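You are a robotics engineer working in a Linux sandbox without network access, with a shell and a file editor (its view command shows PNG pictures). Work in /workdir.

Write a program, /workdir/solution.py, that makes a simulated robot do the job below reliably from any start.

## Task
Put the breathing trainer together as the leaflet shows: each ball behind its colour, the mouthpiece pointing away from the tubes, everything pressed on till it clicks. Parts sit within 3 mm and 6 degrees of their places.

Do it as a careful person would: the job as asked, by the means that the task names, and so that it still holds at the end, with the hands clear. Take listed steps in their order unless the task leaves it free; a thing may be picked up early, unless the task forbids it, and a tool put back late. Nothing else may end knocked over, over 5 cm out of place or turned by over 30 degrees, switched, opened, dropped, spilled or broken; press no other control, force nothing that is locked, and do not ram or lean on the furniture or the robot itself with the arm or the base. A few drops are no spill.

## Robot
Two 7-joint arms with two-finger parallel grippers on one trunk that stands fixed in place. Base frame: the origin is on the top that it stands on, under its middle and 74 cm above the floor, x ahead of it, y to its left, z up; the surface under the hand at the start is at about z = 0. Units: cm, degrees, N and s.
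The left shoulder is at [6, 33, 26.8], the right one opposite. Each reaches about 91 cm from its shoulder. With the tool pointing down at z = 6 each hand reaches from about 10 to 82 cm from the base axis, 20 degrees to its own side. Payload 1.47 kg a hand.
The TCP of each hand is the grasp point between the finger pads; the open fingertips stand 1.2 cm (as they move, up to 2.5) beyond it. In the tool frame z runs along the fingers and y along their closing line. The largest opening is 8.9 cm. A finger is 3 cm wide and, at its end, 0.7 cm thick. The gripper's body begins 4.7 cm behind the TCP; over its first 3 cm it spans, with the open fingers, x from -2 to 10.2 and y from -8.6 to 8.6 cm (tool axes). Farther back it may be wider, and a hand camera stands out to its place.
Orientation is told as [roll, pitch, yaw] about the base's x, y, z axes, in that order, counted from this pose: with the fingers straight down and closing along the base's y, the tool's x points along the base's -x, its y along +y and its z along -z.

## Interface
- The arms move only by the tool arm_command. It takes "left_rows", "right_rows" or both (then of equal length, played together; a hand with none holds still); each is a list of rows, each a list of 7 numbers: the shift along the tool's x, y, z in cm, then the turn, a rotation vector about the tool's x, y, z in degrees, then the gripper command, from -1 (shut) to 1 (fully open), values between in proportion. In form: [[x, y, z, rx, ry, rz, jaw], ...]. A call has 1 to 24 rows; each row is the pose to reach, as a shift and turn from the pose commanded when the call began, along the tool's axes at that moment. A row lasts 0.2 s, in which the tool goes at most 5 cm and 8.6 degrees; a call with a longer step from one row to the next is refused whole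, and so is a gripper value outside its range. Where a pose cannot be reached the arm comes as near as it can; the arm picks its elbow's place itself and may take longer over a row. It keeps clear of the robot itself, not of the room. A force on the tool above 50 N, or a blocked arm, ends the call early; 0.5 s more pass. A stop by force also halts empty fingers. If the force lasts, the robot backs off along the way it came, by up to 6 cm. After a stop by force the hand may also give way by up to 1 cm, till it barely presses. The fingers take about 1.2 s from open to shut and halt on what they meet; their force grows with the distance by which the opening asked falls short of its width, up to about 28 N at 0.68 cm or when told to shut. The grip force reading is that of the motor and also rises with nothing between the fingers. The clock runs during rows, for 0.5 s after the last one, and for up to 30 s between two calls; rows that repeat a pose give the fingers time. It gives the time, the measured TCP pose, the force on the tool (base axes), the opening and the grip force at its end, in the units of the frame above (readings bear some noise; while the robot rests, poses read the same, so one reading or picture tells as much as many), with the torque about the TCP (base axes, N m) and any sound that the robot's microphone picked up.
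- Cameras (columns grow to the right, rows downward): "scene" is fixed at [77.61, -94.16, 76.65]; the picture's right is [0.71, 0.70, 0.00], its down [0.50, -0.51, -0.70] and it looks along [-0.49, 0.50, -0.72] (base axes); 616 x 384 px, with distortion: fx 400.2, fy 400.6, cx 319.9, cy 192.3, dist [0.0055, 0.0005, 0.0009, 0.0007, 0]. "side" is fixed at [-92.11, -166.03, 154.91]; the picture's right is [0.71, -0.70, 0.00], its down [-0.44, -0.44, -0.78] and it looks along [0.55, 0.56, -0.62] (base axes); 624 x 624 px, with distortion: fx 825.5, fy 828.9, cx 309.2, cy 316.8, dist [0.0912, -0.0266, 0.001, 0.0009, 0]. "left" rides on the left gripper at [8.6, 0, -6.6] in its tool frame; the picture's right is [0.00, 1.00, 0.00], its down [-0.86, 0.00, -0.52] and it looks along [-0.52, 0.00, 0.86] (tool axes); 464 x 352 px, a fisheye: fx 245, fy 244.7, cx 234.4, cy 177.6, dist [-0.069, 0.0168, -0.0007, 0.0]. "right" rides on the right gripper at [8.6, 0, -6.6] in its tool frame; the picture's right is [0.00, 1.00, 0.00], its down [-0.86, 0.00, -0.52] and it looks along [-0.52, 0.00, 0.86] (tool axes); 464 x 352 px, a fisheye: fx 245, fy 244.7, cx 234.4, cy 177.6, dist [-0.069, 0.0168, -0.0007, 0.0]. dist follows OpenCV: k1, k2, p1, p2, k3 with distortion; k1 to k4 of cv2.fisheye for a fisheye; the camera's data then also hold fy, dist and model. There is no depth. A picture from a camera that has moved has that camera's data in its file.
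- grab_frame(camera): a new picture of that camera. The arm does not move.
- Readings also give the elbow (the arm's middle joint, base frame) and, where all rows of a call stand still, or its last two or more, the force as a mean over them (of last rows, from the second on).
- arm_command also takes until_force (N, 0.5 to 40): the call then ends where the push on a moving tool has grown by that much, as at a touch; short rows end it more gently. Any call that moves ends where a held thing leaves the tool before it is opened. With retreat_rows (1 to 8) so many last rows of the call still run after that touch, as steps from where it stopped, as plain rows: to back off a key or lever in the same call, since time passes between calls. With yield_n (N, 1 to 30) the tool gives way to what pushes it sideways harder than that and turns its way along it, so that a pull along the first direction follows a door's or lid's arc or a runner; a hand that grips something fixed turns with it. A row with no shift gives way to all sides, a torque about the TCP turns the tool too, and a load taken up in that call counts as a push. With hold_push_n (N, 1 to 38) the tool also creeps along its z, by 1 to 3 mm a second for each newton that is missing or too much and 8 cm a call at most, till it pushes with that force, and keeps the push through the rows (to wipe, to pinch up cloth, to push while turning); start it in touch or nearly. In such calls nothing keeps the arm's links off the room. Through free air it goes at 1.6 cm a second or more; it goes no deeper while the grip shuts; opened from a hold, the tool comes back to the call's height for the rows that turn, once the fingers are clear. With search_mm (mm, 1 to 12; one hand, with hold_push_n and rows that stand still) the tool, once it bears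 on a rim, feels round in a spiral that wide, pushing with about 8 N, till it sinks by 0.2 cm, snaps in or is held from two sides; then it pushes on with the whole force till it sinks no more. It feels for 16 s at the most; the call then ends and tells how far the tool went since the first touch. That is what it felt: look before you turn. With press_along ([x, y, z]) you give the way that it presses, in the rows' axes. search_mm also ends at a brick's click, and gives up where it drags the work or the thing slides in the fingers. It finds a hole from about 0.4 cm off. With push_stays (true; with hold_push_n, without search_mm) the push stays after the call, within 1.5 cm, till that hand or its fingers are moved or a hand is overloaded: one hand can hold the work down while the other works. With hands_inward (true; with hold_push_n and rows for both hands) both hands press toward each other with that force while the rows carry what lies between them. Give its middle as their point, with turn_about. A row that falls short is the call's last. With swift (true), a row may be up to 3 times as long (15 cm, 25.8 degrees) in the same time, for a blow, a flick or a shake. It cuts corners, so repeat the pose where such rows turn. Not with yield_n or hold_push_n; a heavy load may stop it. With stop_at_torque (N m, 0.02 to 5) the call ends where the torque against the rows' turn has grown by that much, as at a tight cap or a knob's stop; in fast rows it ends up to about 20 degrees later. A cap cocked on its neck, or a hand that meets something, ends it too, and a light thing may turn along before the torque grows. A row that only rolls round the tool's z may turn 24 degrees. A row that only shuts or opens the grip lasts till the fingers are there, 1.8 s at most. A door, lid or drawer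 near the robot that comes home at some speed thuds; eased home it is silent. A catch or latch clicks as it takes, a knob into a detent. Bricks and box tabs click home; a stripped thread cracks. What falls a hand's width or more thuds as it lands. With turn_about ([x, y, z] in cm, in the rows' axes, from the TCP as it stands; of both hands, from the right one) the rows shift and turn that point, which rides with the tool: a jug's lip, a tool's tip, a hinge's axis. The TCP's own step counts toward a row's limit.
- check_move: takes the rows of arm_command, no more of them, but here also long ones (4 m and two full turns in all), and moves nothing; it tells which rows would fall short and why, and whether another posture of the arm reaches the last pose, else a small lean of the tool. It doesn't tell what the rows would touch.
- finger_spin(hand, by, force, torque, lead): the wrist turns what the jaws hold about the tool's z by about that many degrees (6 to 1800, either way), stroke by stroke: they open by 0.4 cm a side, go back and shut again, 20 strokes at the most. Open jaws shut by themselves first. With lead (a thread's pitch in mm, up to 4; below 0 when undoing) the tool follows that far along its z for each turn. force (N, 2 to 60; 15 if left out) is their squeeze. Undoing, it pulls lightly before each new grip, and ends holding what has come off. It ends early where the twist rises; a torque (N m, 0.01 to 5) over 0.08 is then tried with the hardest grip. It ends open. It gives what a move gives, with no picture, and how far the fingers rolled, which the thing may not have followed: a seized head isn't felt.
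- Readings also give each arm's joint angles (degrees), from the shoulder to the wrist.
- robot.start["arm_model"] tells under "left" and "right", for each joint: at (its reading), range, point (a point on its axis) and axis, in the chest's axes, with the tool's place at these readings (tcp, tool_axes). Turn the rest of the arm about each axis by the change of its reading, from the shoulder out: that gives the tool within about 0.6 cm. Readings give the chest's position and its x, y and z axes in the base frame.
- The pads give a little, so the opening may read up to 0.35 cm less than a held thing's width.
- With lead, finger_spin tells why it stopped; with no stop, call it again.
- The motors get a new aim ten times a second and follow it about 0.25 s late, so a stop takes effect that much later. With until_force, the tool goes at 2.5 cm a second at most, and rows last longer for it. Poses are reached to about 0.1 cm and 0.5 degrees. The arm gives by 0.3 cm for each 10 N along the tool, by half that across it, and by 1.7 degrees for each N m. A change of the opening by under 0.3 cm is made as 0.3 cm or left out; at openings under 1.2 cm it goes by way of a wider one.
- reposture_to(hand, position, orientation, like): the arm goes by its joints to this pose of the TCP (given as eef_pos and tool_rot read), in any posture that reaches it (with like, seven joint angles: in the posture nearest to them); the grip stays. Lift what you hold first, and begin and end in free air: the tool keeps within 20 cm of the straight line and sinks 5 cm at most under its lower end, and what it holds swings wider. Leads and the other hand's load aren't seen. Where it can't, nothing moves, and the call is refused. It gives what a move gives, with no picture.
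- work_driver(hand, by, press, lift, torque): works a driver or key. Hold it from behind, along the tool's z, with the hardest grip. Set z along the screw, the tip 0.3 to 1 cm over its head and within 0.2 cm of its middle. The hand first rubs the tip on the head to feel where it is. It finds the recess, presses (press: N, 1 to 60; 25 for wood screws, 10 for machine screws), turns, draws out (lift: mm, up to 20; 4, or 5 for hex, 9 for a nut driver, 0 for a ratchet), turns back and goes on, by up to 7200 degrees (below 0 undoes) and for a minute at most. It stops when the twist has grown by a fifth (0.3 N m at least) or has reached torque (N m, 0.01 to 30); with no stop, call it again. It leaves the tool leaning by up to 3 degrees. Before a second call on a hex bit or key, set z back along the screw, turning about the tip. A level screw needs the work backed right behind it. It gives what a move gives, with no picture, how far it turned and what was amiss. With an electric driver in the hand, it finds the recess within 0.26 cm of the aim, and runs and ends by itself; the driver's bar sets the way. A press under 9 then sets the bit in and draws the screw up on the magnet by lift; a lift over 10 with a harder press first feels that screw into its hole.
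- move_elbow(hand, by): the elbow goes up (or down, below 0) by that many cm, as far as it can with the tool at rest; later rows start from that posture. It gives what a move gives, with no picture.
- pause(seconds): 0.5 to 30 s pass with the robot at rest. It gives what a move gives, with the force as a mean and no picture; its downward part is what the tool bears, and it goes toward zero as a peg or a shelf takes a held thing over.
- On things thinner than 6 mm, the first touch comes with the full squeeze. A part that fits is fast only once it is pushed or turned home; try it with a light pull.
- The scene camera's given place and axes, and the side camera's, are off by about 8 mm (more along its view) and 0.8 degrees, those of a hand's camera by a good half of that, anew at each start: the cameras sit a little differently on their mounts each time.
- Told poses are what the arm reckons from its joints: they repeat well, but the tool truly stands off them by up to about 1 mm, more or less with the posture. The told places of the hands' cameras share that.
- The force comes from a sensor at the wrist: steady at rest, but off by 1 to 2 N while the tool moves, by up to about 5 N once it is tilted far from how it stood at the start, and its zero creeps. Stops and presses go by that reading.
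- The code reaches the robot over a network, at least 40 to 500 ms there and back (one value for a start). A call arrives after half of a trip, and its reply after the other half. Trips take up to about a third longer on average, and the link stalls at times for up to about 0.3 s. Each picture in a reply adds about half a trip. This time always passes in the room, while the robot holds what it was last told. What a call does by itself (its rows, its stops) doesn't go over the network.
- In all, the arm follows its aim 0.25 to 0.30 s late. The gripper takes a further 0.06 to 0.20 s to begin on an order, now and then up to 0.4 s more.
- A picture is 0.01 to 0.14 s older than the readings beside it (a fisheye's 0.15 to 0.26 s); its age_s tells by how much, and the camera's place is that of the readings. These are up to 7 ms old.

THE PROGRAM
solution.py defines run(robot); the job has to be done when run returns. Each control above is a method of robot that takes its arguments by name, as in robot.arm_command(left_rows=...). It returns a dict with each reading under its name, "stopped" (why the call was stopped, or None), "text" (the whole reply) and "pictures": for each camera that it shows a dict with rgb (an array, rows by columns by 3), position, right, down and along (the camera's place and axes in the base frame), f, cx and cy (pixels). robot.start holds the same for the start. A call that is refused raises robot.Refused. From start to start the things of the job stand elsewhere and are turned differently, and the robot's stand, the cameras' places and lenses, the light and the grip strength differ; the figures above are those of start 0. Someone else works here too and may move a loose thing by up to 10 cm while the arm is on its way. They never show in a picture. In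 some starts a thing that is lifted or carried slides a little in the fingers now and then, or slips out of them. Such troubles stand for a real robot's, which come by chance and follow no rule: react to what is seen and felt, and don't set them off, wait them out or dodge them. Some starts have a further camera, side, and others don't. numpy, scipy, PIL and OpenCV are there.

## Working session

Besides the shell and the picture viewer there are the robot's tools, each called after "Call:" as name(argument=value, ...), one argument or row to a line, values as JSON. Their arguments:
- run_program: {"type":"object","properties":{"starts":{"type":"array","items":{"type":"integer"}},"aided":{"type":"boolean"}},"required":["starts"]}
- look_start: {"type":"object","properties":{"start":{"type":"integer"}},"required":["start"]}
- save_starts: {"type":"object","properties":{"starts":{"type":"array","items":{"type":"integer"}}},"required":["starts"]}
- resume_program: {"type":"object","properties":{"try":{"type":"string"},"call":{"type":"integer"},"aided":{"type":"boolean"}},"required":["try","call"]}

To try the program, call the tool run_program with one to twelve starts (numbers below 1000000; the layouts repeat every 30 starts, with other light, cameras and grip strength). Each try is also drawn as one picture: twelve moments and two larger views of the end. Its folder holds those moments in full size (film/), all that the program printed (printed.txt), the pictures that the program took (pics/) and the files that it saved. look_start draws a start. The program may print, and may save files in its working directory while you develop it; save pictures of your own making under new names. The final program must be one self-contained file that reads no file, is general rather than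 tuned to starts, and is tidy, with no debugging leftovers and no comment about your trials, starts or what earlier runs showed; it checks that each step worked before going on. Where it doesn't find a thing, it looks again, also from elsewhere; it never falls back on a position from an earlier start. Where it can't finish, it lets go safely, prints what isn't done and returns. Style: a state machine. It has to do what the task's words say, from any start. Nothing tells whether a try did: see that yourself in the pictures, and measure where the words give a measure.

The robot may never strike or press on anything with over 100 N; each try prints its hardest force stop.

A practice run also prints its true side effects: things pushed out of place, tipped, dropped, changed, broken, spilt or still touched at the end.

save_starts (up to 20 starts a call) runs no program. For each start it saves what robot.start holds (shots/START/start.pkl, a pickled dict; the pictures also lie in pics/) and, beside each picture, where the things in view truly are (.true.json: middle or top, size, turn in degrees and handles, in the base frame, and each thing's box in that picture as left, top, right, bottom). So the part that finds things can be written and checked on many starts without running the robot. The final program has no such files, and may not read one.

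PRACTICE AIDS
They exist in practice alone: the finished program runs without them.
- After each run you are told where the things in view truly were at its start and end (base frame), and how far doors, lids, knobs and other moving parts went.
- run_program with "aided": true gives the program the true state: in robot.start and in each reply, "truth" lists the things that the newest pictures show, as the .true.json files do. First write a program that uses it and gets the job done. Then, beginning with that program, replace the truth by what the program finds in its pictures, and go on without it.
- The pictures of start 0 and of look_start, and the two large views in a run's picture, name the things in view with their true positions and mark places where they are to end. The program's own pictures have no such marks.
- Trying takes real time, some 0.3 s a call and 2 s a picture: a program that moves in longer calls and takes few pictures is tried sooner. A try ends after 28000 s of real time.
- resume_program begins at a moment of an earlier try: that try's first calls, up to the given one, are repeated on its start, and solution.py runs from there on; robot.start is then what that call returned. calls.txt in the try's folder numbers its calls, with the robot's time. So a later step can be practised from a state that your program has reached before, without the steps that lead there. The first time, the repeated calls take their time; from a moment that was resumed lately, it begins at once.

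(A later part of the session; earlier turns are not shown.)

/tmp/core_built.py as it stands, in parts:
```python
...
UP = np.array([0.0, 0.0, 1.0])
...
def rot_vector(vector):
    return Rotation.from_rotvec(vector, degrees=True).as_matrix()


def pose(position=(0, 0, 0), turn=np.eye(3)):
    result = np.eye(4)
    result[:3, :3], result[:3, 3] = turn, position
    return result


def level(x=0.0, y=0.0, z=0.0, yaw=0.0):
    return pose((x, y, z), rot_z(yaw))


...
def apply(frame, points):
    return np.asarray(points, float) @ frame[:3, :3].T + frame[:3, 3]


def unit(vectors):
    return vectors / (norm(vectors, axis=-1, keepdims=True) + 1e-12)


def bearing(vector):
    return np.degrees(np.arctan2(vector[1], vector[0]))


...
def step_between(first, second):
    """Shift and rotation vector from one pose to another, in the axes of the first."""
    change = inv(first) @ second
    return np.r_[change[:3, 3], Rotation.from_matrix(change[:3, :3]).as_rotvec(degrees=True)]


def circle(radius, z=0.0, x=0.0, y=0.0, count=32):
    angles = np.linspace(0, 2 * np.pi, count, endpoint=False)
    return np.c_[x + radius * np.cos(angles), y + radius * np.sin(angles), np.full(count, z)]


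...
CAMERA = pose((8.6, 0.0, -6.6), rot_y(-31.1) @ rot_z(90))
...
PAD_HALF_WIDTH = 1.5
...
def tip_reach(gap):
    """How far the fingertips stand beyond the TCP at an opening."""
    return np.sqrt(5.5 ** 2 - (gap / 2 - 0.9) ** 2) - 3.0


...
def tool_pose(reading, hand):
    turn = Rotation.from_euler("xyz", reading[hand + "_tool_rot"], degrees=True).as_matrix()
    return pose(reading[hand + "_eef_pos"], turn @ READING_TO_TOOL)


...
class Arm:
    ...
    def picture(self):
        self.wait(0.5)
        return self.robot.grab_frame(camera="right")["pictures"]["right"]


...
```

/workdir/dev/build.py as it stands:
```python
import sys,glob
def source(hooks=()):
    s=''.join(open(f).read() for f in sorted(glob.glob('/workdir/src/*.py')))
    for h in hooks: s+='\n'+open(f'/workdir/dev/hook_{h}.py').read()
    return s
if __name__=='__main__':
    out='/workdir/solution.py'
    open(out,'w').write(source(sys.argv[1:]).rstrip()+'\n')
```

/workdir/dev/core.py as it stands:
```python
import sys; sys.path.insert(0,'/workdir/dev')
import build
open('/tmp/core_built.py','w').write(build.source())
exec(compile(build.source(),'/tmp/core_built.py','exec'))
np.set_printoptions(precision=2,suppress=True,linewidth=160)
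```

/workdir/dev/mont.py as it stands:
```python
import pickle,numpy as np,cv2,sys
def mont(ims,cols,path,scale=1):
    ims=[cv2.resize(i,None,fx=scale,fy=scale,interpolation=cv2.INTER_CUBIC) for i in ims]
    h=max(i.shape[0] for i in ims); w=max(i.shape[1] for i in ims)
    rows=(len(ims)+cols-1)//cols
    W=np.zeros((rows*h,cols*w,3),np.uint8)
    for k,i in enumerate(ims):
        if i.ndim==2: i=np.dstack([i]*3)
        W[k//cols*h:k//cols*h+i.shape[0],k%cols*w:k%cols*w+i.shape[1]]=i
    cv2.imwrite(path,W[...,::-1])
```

View /workdir/pics/m.png

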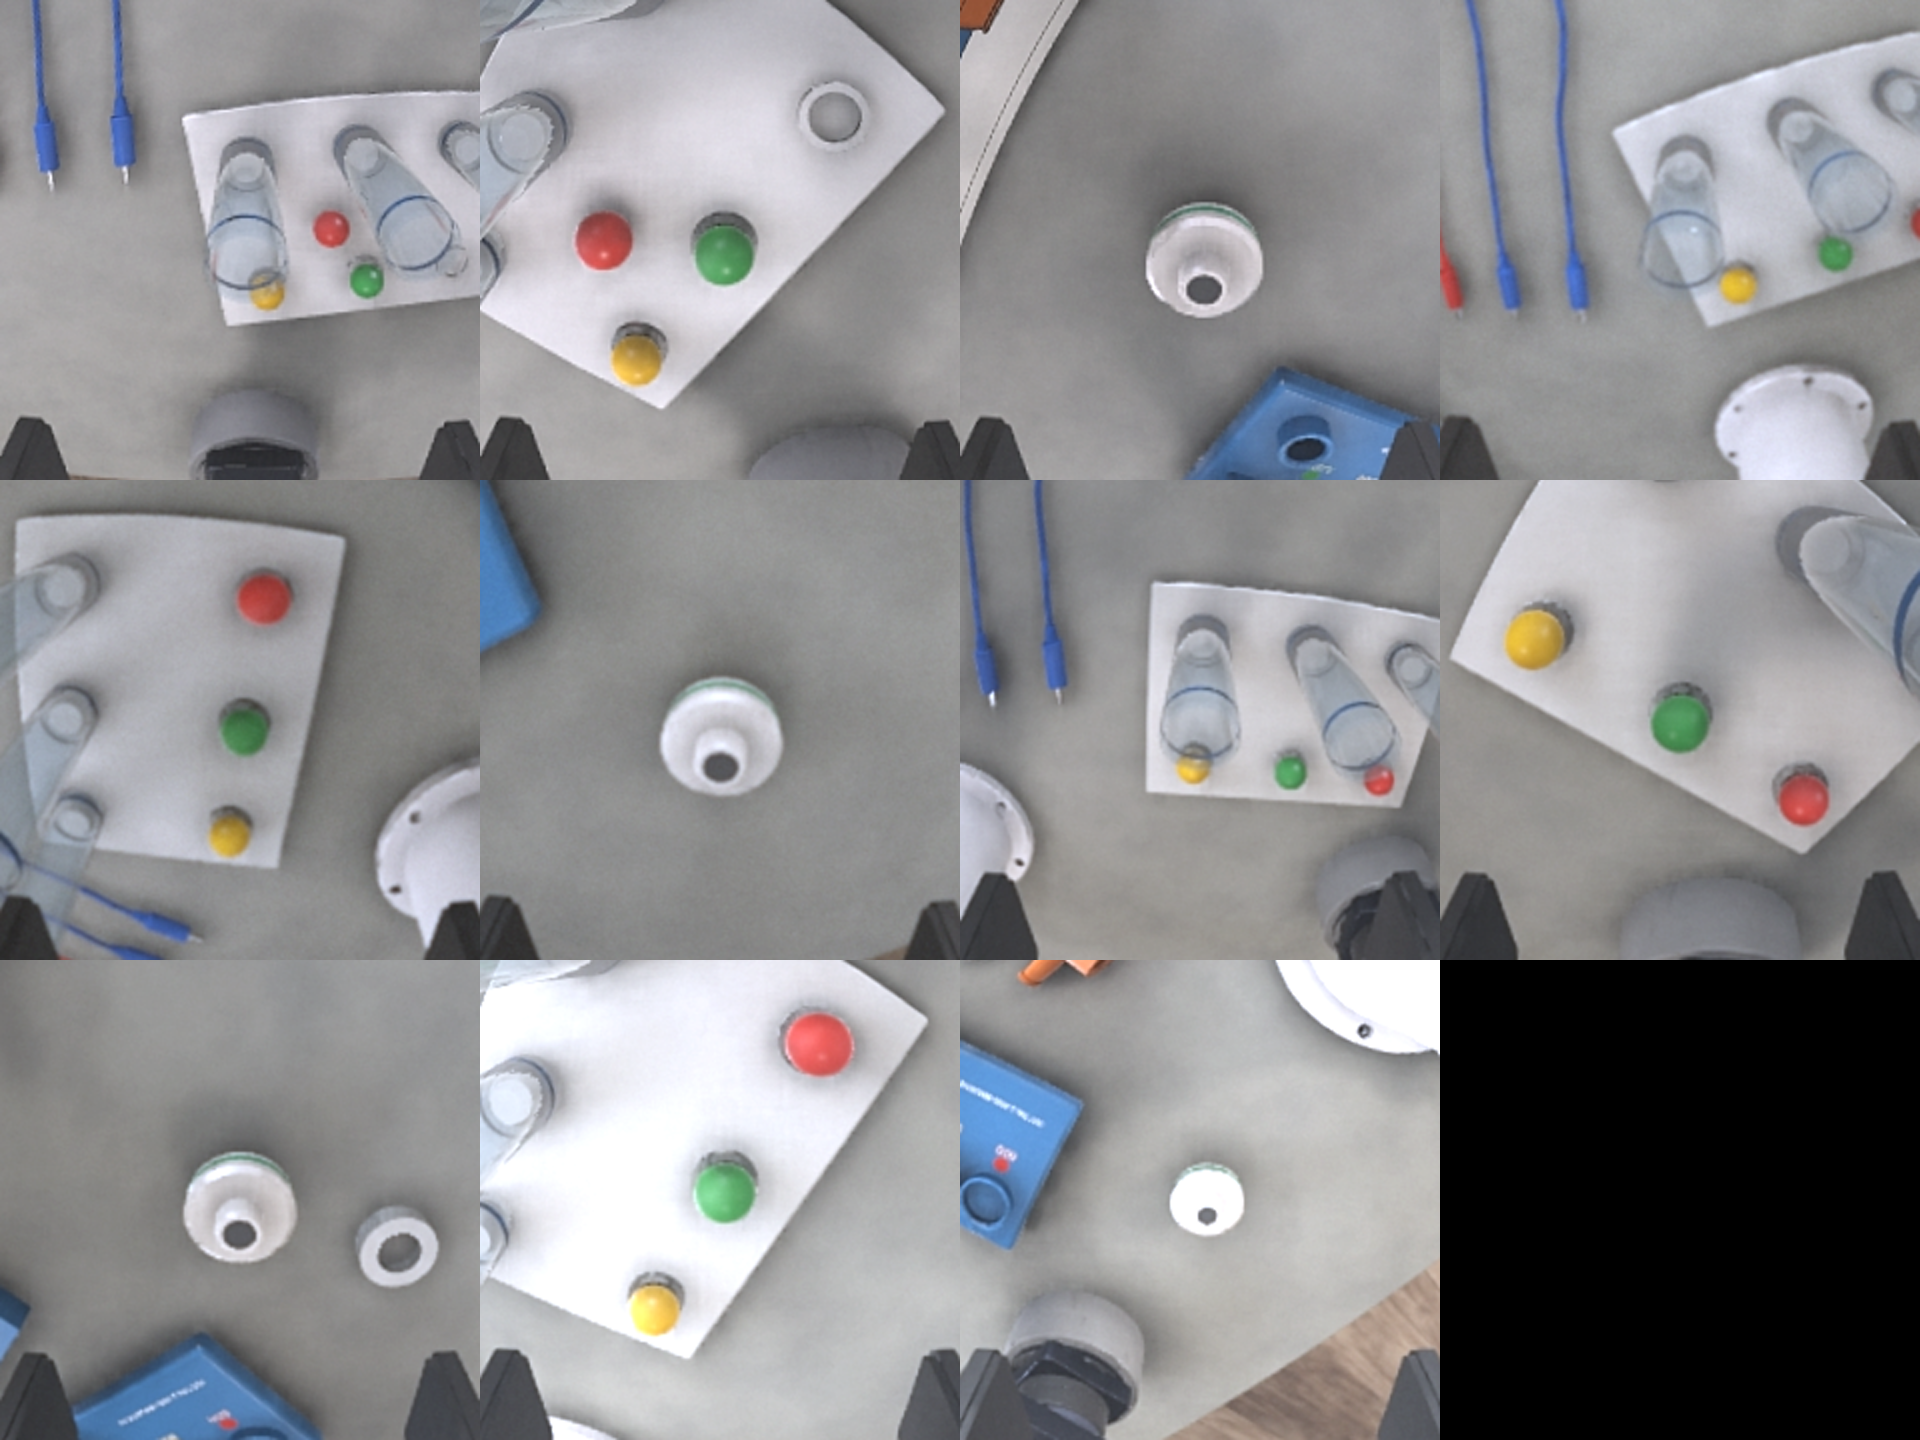

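```bash
cd /workdir; cat > src/d_vision.py <<'EOF'
# ---------------------------------------------------------------- pictures and fitting shapes to them

# For each channel: how to get it from a white-balanced picture, and the least contrast of an edge in it.
CHANNELS = {
    "blue": (lambda r, g, b: b - r, 0.10),
    "tint": (lambda r, g, b: (b - r).clip(-0.02, 0.16), 0.025),
    "ink": (lambda r, g, b: 0.85 * b - 1.15 * r, 0.035),
    "red": (lambda r, g, b: r - g - 1.5 * (g - b).clip(0), 0.10),
    "orange": (lambda r, g, b: np.minimum(2 * (r - g) - (g - b).clip(0), 2.5 * (g - b)), 0.10),
    "yellow": (lambda r, g, b: np.minimum(g - b - 0.6 * (r - g).clip(0), r - b), 0.07),
    "green": (lambda r, g, b: g - np.maximum(r, b), 0.06),
    "band": (lambda r, g, b: g - r, 0.04),
    "white": (lambda r, g, b: np.minimum(np.minimum(r, g), b), 0.10),
    "dark": (lambda r, g, b: -b, 0.12),
}


class Lens:
    """What is learnt about the hand camera: its true seat on the mount, and its colour cast."""

    def __init__(self, start):
        self.mount = inv(tool_pose(start, "right")) @ told_camera(start["pictures"]["right"])
        self.offset = np.eye(4)
        self.cast = np.ones(3)


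def told_camera(picture):
    axes = np.c_[picture["right"], picture["down"], picture["along"]]
    return pose(picture["position"], Rotation.from_matrix(axes).as_matrix())


class View:
    """A picture of the hand camera. Its blockers are the (pose, body) pairs of the hand."""

    def __init__(self, picture, lens, gap):
        self.picture, self.lens = picture, lens
        self.told = told_camera(picture)
        self.tool = self.told @ inv(lens.mount)
        self.blockers = [(self.tool, body) for body in hand_bodies(round(gap, 1))]
        lit = ndimage.binary_opening(picture["rgb"].max(axis=2) < 22, iterations=3, border_value=1) == 0
        self.usable = ndimage.binary_erosion(lit, iterations=5)
        self.channels = {}

    @property
    def camera(self):
        return self.told @ self.lens.offset

    def channel(self, name):
        if name not in self.channels:
            rgb = (self.picture["rgb"] / self.lens.cast).astype(np.float32)
            rgb /= np.median(rgb[self.usable].mean(axis=1))
            self.channels[name] = CHANNELS[name][0](*rgb.transpose(2, 0, 1))
        return self.channels[name]

    def pixels(self, points, camera=None):
        x, y, z = np.moveaxis(apply(inv(self.camera if camera is None else camera), points), -1, 0)
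        aside = np.hypot(x, y) + 1e-9
        angle = np.minimum(np.arctan2(aside, z), 1.6)
        scale = angle * np.polyval([*self.picture["dist"][::-1], 1], angle ** 2) / aside
        return np.stack([self.picture["f"] * x * scale + self.picture["cx"],
                         self.picture["fy"] * y * scale + self.picture["cy"]], axis=-1)

    def shows(self, pixels):
        return read(self.usable.astype(np.float32), pixels) > 0.99


def read(image, pixels):
    """An image's values at some places between its pixels; 0 outside."""
    places = np.moveaxis(pixels, -1, 0)[::-1]
    return ndimage.map_coordinates(image, places, order=1, prefilter=False)


class Body:
    """A convex piece of a thing. With a channel, its outline is an edge to look for."""

    ridge = False

    def __init__(self, cloud, channel=None, clear=False):
        hull = ConvexHull(np.vstack(cloud))
        self.channel, self.clear = channel, clear
        self.planes = np.unique(hull.equations.round(5), axis=0)
        self.centre = hull.points[hull.vertices].mean(axis=0)
        self.size = norm(hull.points - self.centre, axis=1).max()
        face, corner = np.nonzero(hull.neighbors > np.arange(len(hull.neighbors))[:, None])
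        self.faces = hull.equations[face], hull.equations[hull.neighbors[face, corner]]
        self.ends = [hull.points[hull.simplices[face, (corner + k) % 3]] for k in (1, 2)]

    def edges(self, eye):
        """The two ends and the outward direction of each piece of the outline."""
        on_outline = (self.faces[0] @ np.r_[eye, 1] > 0) != (self.faces[1] @ np.r_[eye, 1] > 0)
        first, second = (ends[on_outline] for ends in self.ends)
        outward = unit(np.cross(second - first, first - eye))
        return first, second, outward * np.sign(((first - self.centre) * outward).sum(axis=1))[:, None]

    def met_at(self, eye, points, grown):
        """Where the rays from the eye to some points enter the body: 1 at the point, infinite if never."""
        rays = points - eye
        result = np.full(len(points), np.inf)
        near = norm(np.cross(unit(rays), self.centre - eye), axis=1) < self.size + 2 * abs(grown)
        if near.any():
            slope = rays[near] @ self.planes[:, :3].T + 1e-12
            crossing = (grown - self.planes @ np.r_[eye, 1]) / slope
            enter = np.where(slope < 0, crossing, -np.inf).max(axis=1)
            leave = np.where(slope > 0, crossing, np.inf).min(axis=1)
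            result[near] = np.where((enter < leave) & (leave > 0), enter, np.inf)
        return result


class Ring:
    """A circle on a thing: the rim of a flat "spot", a band's "top" or "bottom", or a thin "line"."""

    def __init__(self, style, channel, radius, z, x=0.0, y=0.0):
        self.channel, self.ridge = channel, style == "line"
        self.points = circle(radius, z, x, y)
        radial, axial = circle(1.0), np.tile(UP, (len(self.points), 1))
        self.outward = {"top": axial, "bottom": -axial}.get(style, radial)
        self.facing = {"spot": axial, "line": None}.get(style, radial)

    def edges(self, eye):
        seen = slice(None) if self.facing is None else (unit(eye - self.points) * self.facing).sum(axis=1) > 0.2
        return self.points[seen], np.roll(self.points, 1, axis=0)[seen], self.outward[seen]


def corners(xs, ys, zs):
    return np.array([(x, y, z) for x in xs for y in ys for z in zs], float)


@lru_cache(maxsize=None)
def hand_bodies(gap):
    half, tip = gap / 2, tip_reach(gap)
    width = (-PAD_HALF_WIDTH, PAD_HALF_WIDTH)
    bodies = [Body([corners((-2.2, 2.2), (-5, 5), (-4.7, -9))])]
    for side in (1, -1):
        root = corners(width, (side * half, side * (half + 1.8)), (tip - 3.8,))
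        bodies.append(Body([root, corners(width, (side * half, side * (half + 0.8)), (tip,))]))
        bodies.append(Body([root, corners(width, (side * 0.8, side * (4.9 + 0.81 * half)), (-3.2 - 0.67 * half, -8))]))
    return bodies


def unblocked(eye, points, blockers, channel=None, grown=0.15):
    """Which points are neither hidden by a blocker nor seen against one of the same channel."""
    free = np.ones(len(points), bool)
    for frame, body in blockers:
        blends = channel is not None and body.channel == channel
        if blends or not body.clear:
            to_body = inv(frame)
            met = body.met_at(apply(to_body, eye), apply(to_body, points), grown)
            free &= met > (1e9 if blends else 1 - 2 * abs(grown) / norm(points - eye, axis=1))
    return free


def bodies_at(frame, shape):
    return [(frame, piece) for piece in shape if isinstance(piece, Body)]


def edge_samples(piece, shape, frame, view, blockers):
    """Points on a piece's edge that the view shows: in the thing's frame, in the picture, and their normals."""
    eye = view.camera[:3, 3]
    first, second, outward = piece.edges(apply(inv(frame), eye))
    if not len(first):
        return np.zeros((0, 3)), np.zeros((0, 2)), np.zeros((0, 2))
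    lengths = norm(unit(apply(frame, first) - eye) - unit(apply(frame, second) - eye), axis=1) * view.picture["f"]
    count = int(np.clip(lengths.sum() / 2.5, 10, 120))
    along = np.interp((np.arange(count) + 0.5) / count * lengths.sum(), np.r_[0, lengths.cumsum()],
                      np.arange(len(lengths) + 1))
    index = along.astype(int)
    direction = second[index] - first[index]
    points = first[index] + direction * (along - index)[:, None]
    here, ahead, outside = view.pixels(apply(frame, [points, points + 0.01 * unit(direction),
                                                     points + 0.01 * outward[index]]))
    normals = unit((ahead - here)[:, ::-1] * (1, -1))
    normals *= np.where(((outside - here) * normals).sum(axis=1) < 0, -1, 1)[:, None]
    own = [pair for pair in bodies_at(frame, shape) if pair[1] is not piece]
    in_room = apply(frame, points)
    keep = (view.shows(here) & unblocked(eye, in_room, own, piece.channel, 0.03)
            & unblocked(eye, in_room, view.blockers + blockers, piece.channel))
    return points[keep], here[keep], normals[keep]


def edge_offsets(view, piece, pixels, normals, span):
    """How far along each normal the edge lies in the picture; NaN where there is none."""
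    steps = np.arange(-span - 4, span + 4.1, 0.5)
    profiles = read(view.channel(piece.channel), pixels[:, None] + normals[:, None] * steps[:, None])
    if piece.ridge:
        response = -ndimage.gaussian_filter1d(profiles, 2.6, axis=1, order=2, mode="nearest") * 18
    else:
        response = -ndimage.gaussian_filter1d(profiles, 1.6, axis=1, order=1, mode="nearest") * 5
    before, middle, after = response[:, 7:-9], response[:, 8:-8], response[:, 9:-7]
    peaks = (middle >= before) & (middle > after) & (middle > CHANNELS[piece.channel][1])
    best = np.argmax(peaks * middle * (1 - 0.6 * (steps[8:-8] / span) ** 2), axis=1)
    before, middle, after, found = (a[np.arange(len(best)), best] for a in (before, middle, after, peaks))
    fraction = 0.25 * (before - after) / np.minimum(before - 2 * middle + after, -1e-9)
    return np.where(found, steps[8:-8][best] + fraction, np.nan)


def small_move(values):
    return pose(values[:3], rot_vector(values[3:]))


# score: the share of the expected edges that were found in place; seen: how many points were tried.
Fit = namedtuple("Fit", "pose score seen")


def fit_shape(shape, guess, views, freedom, blockers=(), spans=(8, 4, 2), pivot=None, calibrate=False):
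    """Moves a shape till its edges lie on those in the views.

    freedom tells how far it is expected to shift along and turn about the pivot's axes.
    With calibrate, the camera's seat on its mount is corrected as well.
    """
    if pivot is None:
        pivot = pose(apply(guess, shape[0].centre))
    lens = views[0].lens
    spread = np.r_[freedom, np.array([0.4, 0.4, 0.4, 0.5, 0.5, 0.5]) * calibrate]
    scales = np.diag(spread)[:, spread > 0]
    values, first_offset = np.zeros(scales.shape[1]), lens.offset

    def poses(values):
        change = scales @ values
        return pivot @ small_move(change[:6]) @ inv(pivot) @ guess, first_offset @ small_move(change[6:])

    def misses(values):
        frame, offset = poses(values)
        return np.concatenate([((view.pixels(apply(frame, points), view.told @ offset) - found) * normals).sum(axis=1)
                               for view, points, found, normals in matches])

    for span in spans:
        frame, matches, owners = poses(values)[0], [], []
        for view in views:
            parts = []
            for number, piece in enumerate(shape):
                if piece.channel:
                    points, pixels, normals = edge_samples(piece, shape, frame, view, list(blockers))
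                    if len(points):
                        offsets = edge_offsets(view, piece, pixels, normals, span)
                        parts.append((points, pixels + normals * offsets[:, None], normals))
                        owners += [number] * len(points)
            if parts:
                matches.append((view, *map(np.vstack, zip(*parts))))
        if len(owners) < 8:
            return Fit(guess, 0.0, 0)
        for _ in range(3):
            miss = misses(values)
            slopes = np.nan_to_num([(misses(values + 1e-3 * e) - miss) * 1e3 for e in np.eye(len(values))]).T
            miss = np.nan_to_num(miss)
            weighted = slopes.T / (1 + (4 * miss / span) ** 2)
            values = values - np.linalg.solve(weighted @ slopes + np.eye(len(values)), weighted @ miss + values)
        lens.offset = poses(values)[1]
    hits = np.bincount(owners, np.nan_to_num(abs(misses(values)), nan=9) < 1.0)
    tried = np.bincount(owners).clip(1e-9)
    return Fit(poses(values)[0], np.average(hits / tried, weights=np.sqrt(tried)), len(owners))


EOF
cat > src/e_parts.py <<'EOF'
# ---------------------------------------------------------------- the parts

SOCKET_X = (-4.95, -1.1, 2.75)
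ROW_Y = 2.42
PORT = (4.8, -3.08)
POST_X = 5.75


def drum(*levels):
    """The rings of a round body, from (radius, height) pairs."""
    return [circle(radius, z) for radius, z in levels]


def ball_cloud(radius):
    return drum(*((radius * np.cos(a), radius * np.sin(a)) for a in np.radians(np.arange(-82.5, 90, 15))))


def base_shape(p=(7.6, 5.4, 1.45, 5.75, 2.42, .8, 1.5, 13.0, -5., -1.16, 2.29, -.22, .48, 4.8, -3.08, 2.5, .9, .1)):
    return [Body([corners((-p[0], p[0]), (-p[1], p[1]), (p[17], p[2]))], "blue"),
            Body([corners((p[3] - p[5], p[3] + p[5]), (p[4] - p[6], p[4] + p[6]), (p[2], p[7]))], "blue"),
            Body([circle(0.5, z, p[3], p[4]) for z in (13.0, 13.7)], "blue"),
            *(Ring("spot", c, p[12], p[2], x, p[11]) for c, x in zip(("red", "yellow", "green"), p[8:11])),
            Ring("spot", "dark", p[16], p[15], p[13], p[14])]


def tube_shape(p=(1.4, 0., 11.5, 1.42, 10.7)):
    return [Body(drum((p[0], p[1]), (p[0], p[2])), "tint", clear=True), Ring("line", "ink", p[3], p[4])]


def ball_shape(colour, p=(1.05,)):
    return [Body(ball_cloud(p[0]), colour)]


def cover_shape(p=(7.1, 2.0, 0., 1.8, 5.7, .75)):
    return [Body([corners((-p[0], p[0]), (-p[1], p[1]), (p[2], p[3]))], "blue"), Ring("spot", "white", p[5], p[3], p[4])]


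def filter_shape(p=(1.9, 1.2, 2.6, 1.7, 2.1, .85, 3.85, .58)):
    return [Body(drum((p[0], p[1]), (p[0], p[2])), "white"), Body(drum((p[5], 0), (p[5], p[6])), "white"),
            Ring("bottom", "band", p[0], p[3]), Ring("top", "band", p[0], p[4]), Ring("spot", "dark", p[7], p[6])]


def mouthpiece_shape(p=(1.25, 0., 2.2, 3.1, 2.0, 12., 3.3, 1.05, .6, 1.1, .65)):
    dome = [(p[0] * np.cos(a), p[2] + (p[3] - p[2]) * np.sin(a)) for a in np.radians((0, 20, 40, 60, 80))]
    spout = pose((0, 0, p[4]), rot_vector((90 - p[5], 0, 0)))
    return [Body(drum((p[0], p[1]), *dome), "orange"),
            Body([apply(spout, circle(1, z) * (a, b, 1)) for a, b, z in ((p[7], p[8], 0.3), (p[9], p[10], p[6]))], "orange")]


EOF
cat > dev/vis.py <<'EOF'
from core import *
import pickle,glob
from mont import mont
def load(run,calib=True):
    L=pickle.load(open(f'/workdir/runs/{run}/log.pkl','rb'))
    for e in L:
        if 'tool' not in e: e['tool']=pose(e['p'],e['R'])
    lens=Lens.__new__(Lens); lens.mount=CAMERA.copy(); lens.offset=np.eye(4)
    V=[View(e['pic'],lens,e['gap']) for e in L]
    for v,e in zip(V,L): v.tag=e['tag']; v.truth=e['truth']; v.gap=e['gap']
    px=np.vstack([v.picture['rgb'][v.usable][::20] for v in V])+1.
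    c=px/px.mean(1,keepdims=True); lens.cast=np.median(c,0)
    for k in range(3): lens.cast=np.median(c[norm(c-lens.cast,axis=1)<.06],0)
    return V,lens
def true(v,name): return [t for t in v.truth if t['name']==name]
def draw(v,items,scale=3,crop=None,blockers=()):
    im=(v.picture['rgb']/v.lens.cast).clip(0,255).astype(np.uint8); im=cv2.resize(im,None,fx=scale,fy=scale,interpolation=cv2.INTER_CUBIC); P=[]
    for shape,F in items:
        for piece in shape:
            if not piece.channel: continue
            pts,px,n=edge_samples(piece,shape,F,v,list(blockers))
            if not len(px): continue
            o=edge_offsets(v,piece,px,n,3); P.append(px)
            for u,d in zip(px,o): cv2.circle(im,tuple(((u+.5)*scale-.5).round().astype(int)),1,(0,255,0) if abs(d)<1 else (255,0,255) if d==d else (255,0,0),-1)
    if crop and P:
        P=np.vstack(P); c=((P.min(0)+P.max(0))/2*scale).astype(int); x=np.clip(c[0]-crop//2,0,im.shape[1]-crop); y=np.clip(c[1]-crop//2,0,im.shape[0]-crop); im=im[y:y+crop,x:x+crop]
    return im
def yaw(F): return bearing(F[:3,0])
FLAT=(1,1,0,0,0,10)
EOF
cat > /tmp/t1.py <<'EOF'
import sys; sys.path.insert(0,'/workdir/dev')
from vis import *
import time
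ims=[]
for run in ('011_start27','011_start62','011_start114','007_start16','005_start0','005_start3'):
    V,lens=load(run); B=[v for v in V if v.tag in('survey','base','basetop','post')]
    t=true([v for v in V if v.tag=='base'][0],'trainer base')[0]; F=level(*t['centre'][:2],0,t['yaw']); S=base_shape()
    t0=time.time(); f=fit_shape(S,F,B,FLAT,spans=(10,6,4,3,2),calibrate=True)
    print(run,time.time()-t0,f.score,f.seen,f.pose[:2,3]-F[:2,3],yaw(f.pose)-t['yaw'],step_between(np.eye(4),lens.offset))
    ims.append(draw([v for v in V if v.tag=='base'][0],[(S,f.pose)],2,620))
mont(ims,3,'/workdir/pics/m.png')
EOF
python3 /tmp/t1.py
```

```text
011_start27 0.6844453811645508 0.7321039380037717 1330 [0.21 0.06] -0.17275083729195373 [ 0.3   0.03  0.39  0.44 -0.17 -0.46]
011_start62 0.5755081176757812 0.8061127777487989 1243 [0.07 0.1 ] -0.4230719114775887 [ 0.12  0.46  0.06 -0.43  0.14  0.01]
011_start114 0.6298503875732422 0.8013385436417318 1322 [0.09 0.18] 0.457358785019752 [ 0.09 -0.18 -0.06 -0.02  0.35 -0.48]
007_start16 0.7323722839355469 0.7355066573508279 2087 [-0.07 -0.01] -0.2943077311525135 [ 0.39 -0.35 -0.04 -0.17  0.32  0.43]
005_start0 0.9421505928039551 0.7340101148762598 2635 [ 0.   -0.15] -0.29670278405207995 [ 0.19 -0.15  0.13 -0.69 -0.69  0.16]
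005_start3 0.9608101844787598 0.7000624904750309 2571 [ 0.03 -0.18] 0.8253379328453434 [ 0.07 -0.56  0.01 -0.52  0.4  -0.6 ]
```

View /workdir/pics/m.png

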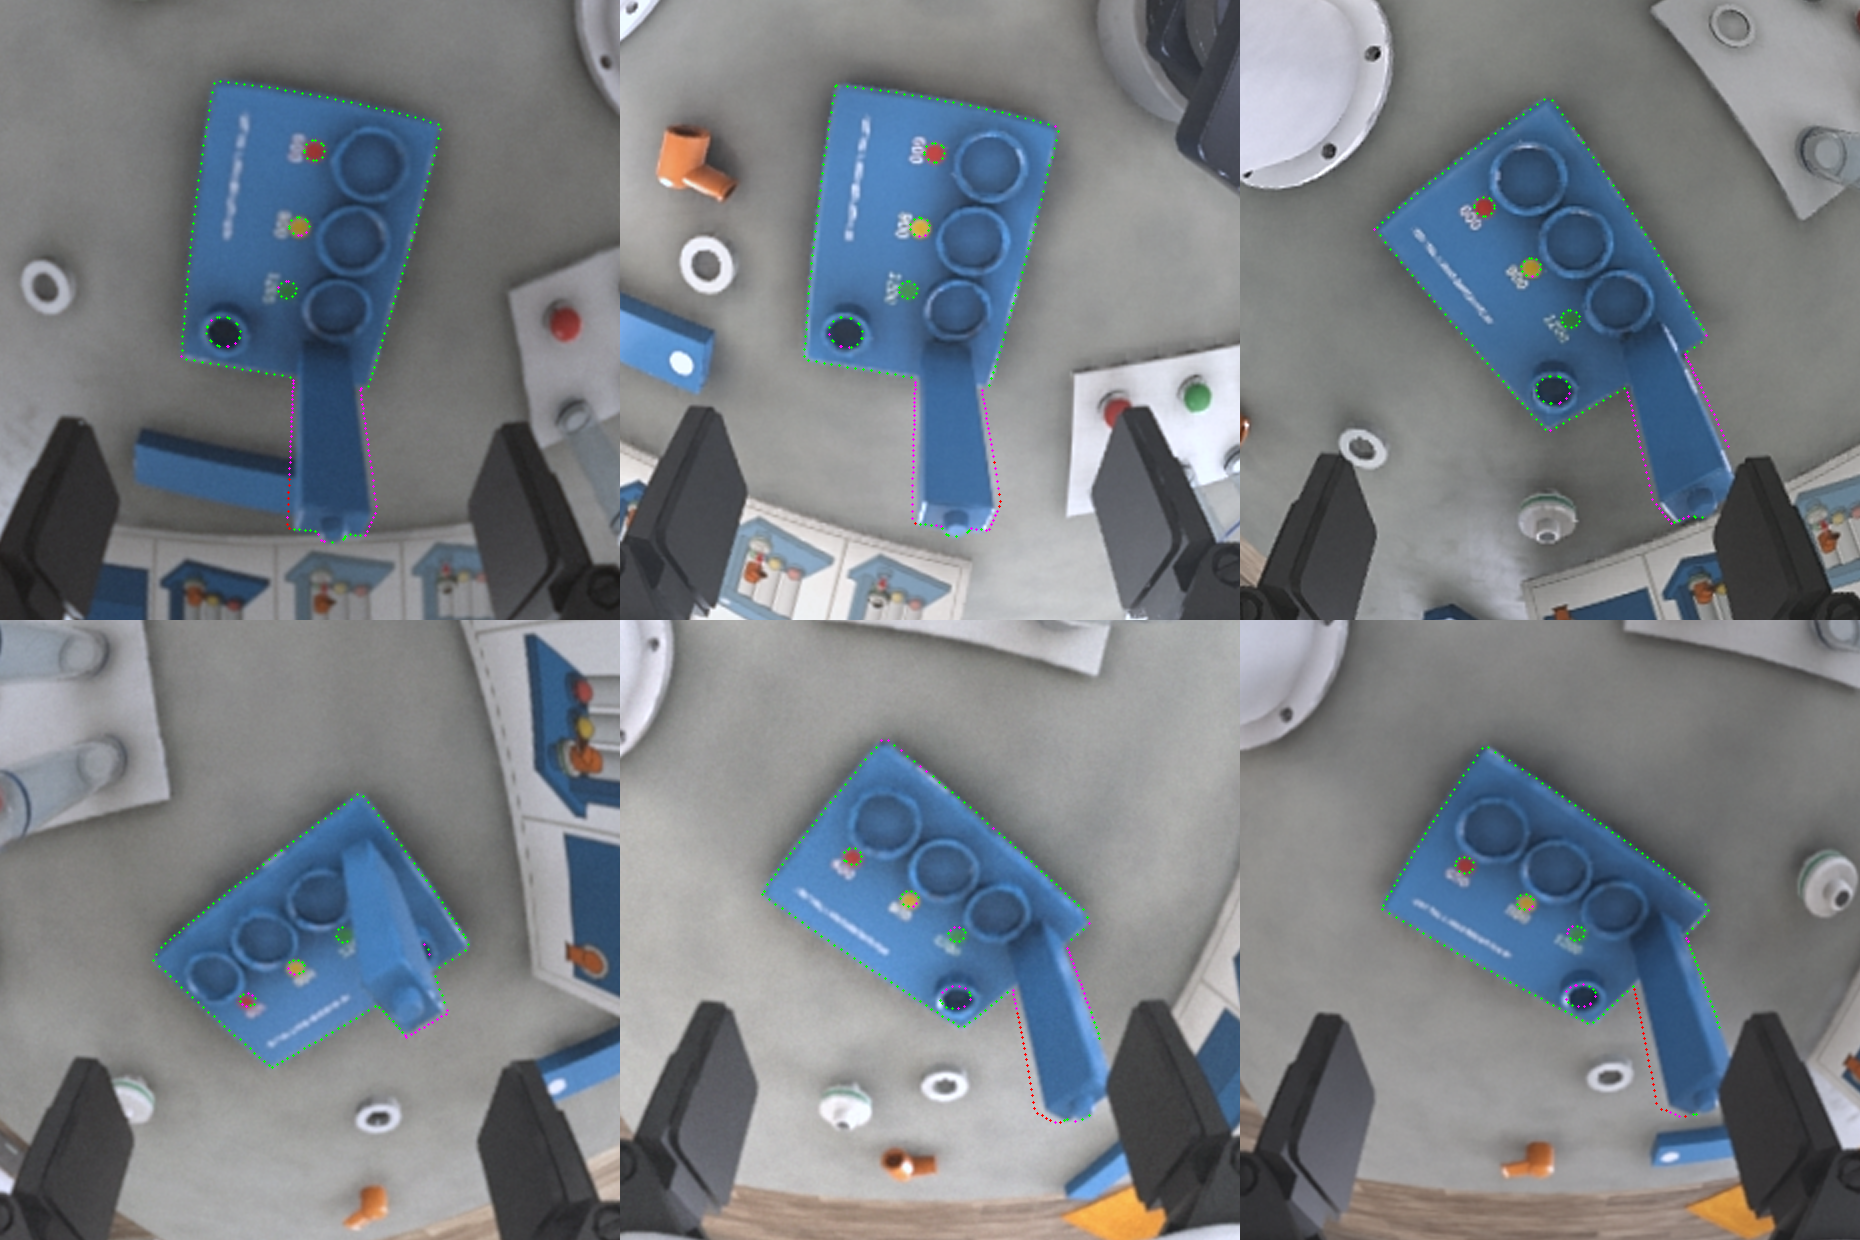

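```bash
cd /workdir; cat >> dev/vis.py <<'EOF'
from scipy.spatial import cKDTree
def outline(piece,F,v):
    a,b,o=piece.edges(apply(inv(F),v.camera[:3,3]))
    if not len(a): return None
    n=np.maximum(2,(norm(b-a,axis=1)/.15).astype(int)); i=np.repeat(np.arange(len(a)),n); t=np.concatenate([(np.arange(k)+.5)/k for k in n])
    P=a[i]+(b-a)[i]*t[:,None]; h,ah,ou=v.pixels(apply(F,[P,P+.01*unit((b-a)[i]),P+.01*o[i]]))
    N=unit((ah-h)[:,::-1]*(1,-1)); N*=np.where(((ou-h)*N).sum(1)<0,-1,1)[:,None]
    return h,N
def tune(fn,p,free,groups,iters=4,spans=(6,4,3,2),sig=.3):
    """groups: dicts with views,pose,freedom,calib,(pivot),(blockers)"""
    p=np.array(p,float); p0=p.copy()
    for it in range(iters):
        S=fn(p); M=[]; span=spans[min(it,len(spans)-1)]
        for g in groups:
            m=[]
            for v in g['views']:
                for k,piece in enumerate(S):
                    if not piece.channel: continue
                    pts,px,n=edge_samples(piece,S,g['pose'],v,g.get('blockers',[]))
                    if len(px):
                        o=edge_offsets(v,piece,px,n,span); ok=o==o
                        if ok.any(): m.append((v,k,(px+n*o[:,None])[ok]))
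            M.append(m)
        def moved(g,d):
            pv=g.get('pivot',pose(g['pose'][:3,3])); return pv@small_move(d[:6])@inv(pv)@g['pose']
        def res(S,g,m,d):
            lens=g['views'][0].lens; o=lens.offset; lens.offset=o@small_move(d[6:]); F=moved(g,d); r=[]
            for v,k,u in m:
                h,N=outline(S[k],F,v); j=cKDTree(h).query(u)[1]; r.append(((h[j]-u)*N[j]).sum(1))
            lens.offset=o; return np.concatenate(r)
        z=np.zeros(12); nf=len(free); H=np.zeros((nf+12*len(groups),)*2); b=np.zeros(len(H)); R=[]
        SS=[fn(p+.02*np.eye(len(p))[k]*(20 if abs(p[k])>11.9 and k==5 else 1)) for k in free]; sc=np.array([(20 if abs(p[k])>11.9 and k==5 else 1) for k in free])
        for gi,(g,m) in enumerate(zip(groups,M)):
            r=res(S,g,m,z); R.append(r); sp=np.r_[g['freedom'],np.ones(6)*.4*g.get('calib',0)]
            J=[(res(s,g,m,z)-r)/.02 for s in SS]+[(res(S,g,m,.02*np.eye(12)[k])-r)/.02 if sp[k] else 0*r for k in range(12)]
            J=np.array(J).T; w=1/(1+(4*r/span)**2); ix=np.r_[np.arange(nf),nf+12*gi+np.arange(12)]
            H[np.ix_(ix,ix)]+=J.T*w@J; b[ix]+=J.T*w@r; H[ix[nf:],ix[nf:]]+=1/np.maximum(sp,1e-3)**2
        H[np.arange(nf),np.arange(nf)]+=1/sig**2
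        d=-np.linalg.solve(H,b); p[free]+=d[:nf]*sc
        for gi,g in enumerate(groups):
            x=d[nf+12*gi:nf+12*gi+12]; g['pose']=moved(g,x); l=g['views'][0].lens; l.offset=l.offset@small_move(x[6:])
        R=np.concatenate(R); print(it,len(R),'med|r| %.3f'%np.median(abs(R)),p)
    return p
EOF
cat > /tmp/t2.py <<'EOF'
import sys; sys.path.insert(0,'/workdir/dev')
from vis import *
G=[]; runs=('011_start27','011_start62','011_start114','007_start16','005_start0','005_start3')
p=np.array(base_shape.__defaults__[0]); p[6]=1.3; p[4]=2.4
for run in runs:
    V,lens=load(run); B=[v for v in V if v.tag in('survey','base','basetop','post')]
    t=true([v for v in V if v.tag=='base'][0],'trainer base')[0]; F=level(*t['centre'][:2],0,t['yaw'])
    f=fit_shape(base_shape(p),F,B,FLAT,spans=(10,6,4),calibrate=True)
    G.append(dict(views=B,pose=f.pose,freedom=FLAT,calib=1,F=F))
p=tune(base_shape,p,list(range(18)),G,5,spans=(4,3,2))
for g in G: print(step_between(g['F'],g['pose']),step_between(np.eye(4),g['views'][0].lens.offset),fit_shape(base_shape(p),g['pose'],g['views'],FLAT).score)
pickle.dump({r:(g['views'][0].lens.offset,g['pose']) for r,g in zip(runs,G)},open('/workdir/dev/offsets.pkl','wb'))
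EOF
time python3 /tmp/t2.py
```

```text
0 11162 med|r| 0.401 [ 7.53  5.33  1.55  5.71  2.4   0.76  1.25 13.08 -4.93 -1.11  2.31 -0.21  0.47  4.81 -3.02  2.72  0.9   0.35]
1 11165 med|r| 0.273 [ 7.52  5.32  1.55  5.69  2.39  0.75  1.24 13.1  -4.91 -1.1   2.31 -0.21  0.47  4.81 -3.01  2.76  0.9   0.42]
2 11154 med|r| 0.256 [ 7.52  5.32  1.54  5.69  2.39  0.75  1.24 13.1  -4.91 -1.1   2.32 -0.21  0.47  4.81 -3.01  2.77  0.9   0.44]
3 11157 med|r| 0.244 [ 7.52  5.32  1.53  5.68  2.39  0.75  1.24 13.1  -4.9  -1.1   2.32 -0.21  0.47  4.81 -3.01  2.77  0.9   0.46]
4 11142 med|r| 0.240 [ 7.52  5.32  1.53  5.68  2.39  0.75  1.24 13.11 -4.9  -1.1   2.33 -0.21  0.47  4.81 -3.01  2.77  0.9   0.47]
[ 0.16  0.09  0.    0.    0.   -0.17] [ 0.2  -0.06  0.59  0.22  0.05 -0.32] 0.8706039130465736
[ 0.06  0.08  0.    0.    0.   -0.41] [ 0.15  0.4   0.25 -0.6   0.08 -0.04] 0.9439300237941333
[0.06 0.16 0.   0.   0.   0.4 ] [ 0.09 -0.23  0.12 -0.2   0.37 -0.47] 0.9655838412150809
[-0.09 -0.01  0.    0.    0.   -0.47] [ 0.48 -0.13  0.38  0.1   0.13  0.44] 0.8146481735933686
[ 0.09 -0.09  0.    0.    0.    0.01] [-0.16  0.24  0.4   0.07  0.06  0.27] 0.9368307659731895
[ 0.09 -0.11  0.    0.    0.    0.46] [-0.2  -0.2   0.36  0.16  0.89  0.02] 0.9303728635638983
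real	0m24.373s
user	0m27.153s
sys	0m0.296s
```

```bash
cd /workdir; python3 - <<'EOF'
s=open('dev/vis.py').read()
s=s.replace("def tune(fn,p,free,groups,iters=4,spans=(6,4,3,2),sig=.3):","def tune(fn,p,free,groups,iters=4,spans=(6,4,3,2),sig=.3,bias=False):\n    if bias:\n        f0=fn; free=list(free)+[len(p)]; p=list(p)+[0.]\n        def fn(p):\n            S=f0(p[:-1])\n            for s in S: s.bias=p[-1]*isinstance(s,Body)\n            return S")
s=s.replace("r.append(((h[j]-u)*N[j]).sum(1))","r.append(((h[j]-u)*N[j]).sum(1)+getattr(S[k],'bias',0))")
s=s.replace("; print(it,len(R)","\n        if it==iters-1: print(it,len(R)")
open('dev/vis.py','w').write(s)
EOF
cat > /tmp/t2.py <<'EOF'
import sys; sys.path.insert(0,'/workdir/dev')
from vis import *
import core
mode=sys.argv[1]
def channel(self,name):
    if name not in self.channels:
        rgb=(self.picture["rgb"]/self.lens.cast).astype(np.float32); rgb/=np.median(rgb[self.usable].mean(axis=1))
        if 'lin' in mode: rgb=rgb**2.2/2
        if 'norm' in mode: rgb=rgb/(rgb.mean(2,keepdims=True)+.15)*1.15
        if 'max' in mode: rgb=rgb/(rgb.max(2,keepdims=True)+.15)*1.15
        self.channels[name]=CHANNELS[name][0](*rgb.transpose(2,0,1))
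    return self.channels[name]
View.channel=channel
CHANNELS['dark']=(lambda r,g,b:-b,9)
G=[]; runs=('011_start27','011_start62','011_start114','005_start0','005_start3')
p=np.array([7.6,5.4,1.45,5.7,2.4,.8,1.3,13.1,-4.95,-1.1,2.33,-.21,.47,4.81,-3.01,2.6,.9,.3])
for run in runs:
    V,lens=load(run); B=[v for v in V if v.tag in('survey','base','basetop','post')]
    t=true([v for v in V if v.tag=='base'][0],'trainer base')[0]; F=level(*t['centre'][:2],0,t['yaw'])
    f=fit_shape(base_shape(p),F,B,FLAT,spans=(10,6,4),calibrate=True)
    G.append(dict(views=B,pose=f.pose,freedom=FLAT,calib=1,F=F))
print(mode)
p=tune(base_shape,p,list(range(13))+[17],G,5,spans=(3,2),bias=True,sig=1)
print(np.array([step_between(np.eye(4),g['views'][0].lens.offset)[2] for g in G]))
EOF
(python3 /tmp/t2.py plain; python3 /tmp/t2.py lin) > /tmp/o1 & (python3 /tmp/t2.py norm; python3 /tmp/t2.py max) > /tmp/o2; wait; cat /tmp/o1 /tmp/o2
```

```text
plain
4 8262 med|r| 0.211 [ 7.56  5.36  1.52  5.69  2.39  0.76  1.25 13.13 -4.9  -1.09  2.35 -0.23  0.47  4.81 -3.01  2.6   0.9   0.6  -0.17]
[0.54 0.2  0.07 0.35 0.33]
lin
4 8233 med|r| 0.246 [ 7.52  5.33  1.54  5.63  2.36  0.78  1.27 13.16 -4.91 -1.11  2.32 -0.26  0.48  4.81 -3.01  2.6   0.9   0.7  -0.07]
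[0.56 0.24 0.12 0.42 0.38]
norm
4 8220 med|r| 0.245 [ 7.57  5.39  1.5   5.71  2.4   0.75  1.25 13.11 -4.88 -1.09  2.37 -0.22  0.46  4.81 -3.01  2.6   0.9   0.47 -0.27]
[0.55 0.22 0.07 0.35 0.33]
max
4 8265 med|r| 0.249 [ 7.59  5.4   1.52  5.71  2.4   0.76  1.26 13.11 -4.89 -1.09  2.36 -0.23  0.48  4.81 -3.01  2.6   0.9   0.45 -0.1 ]
[0.55 0.21 0.06 0.36 0.33]
```

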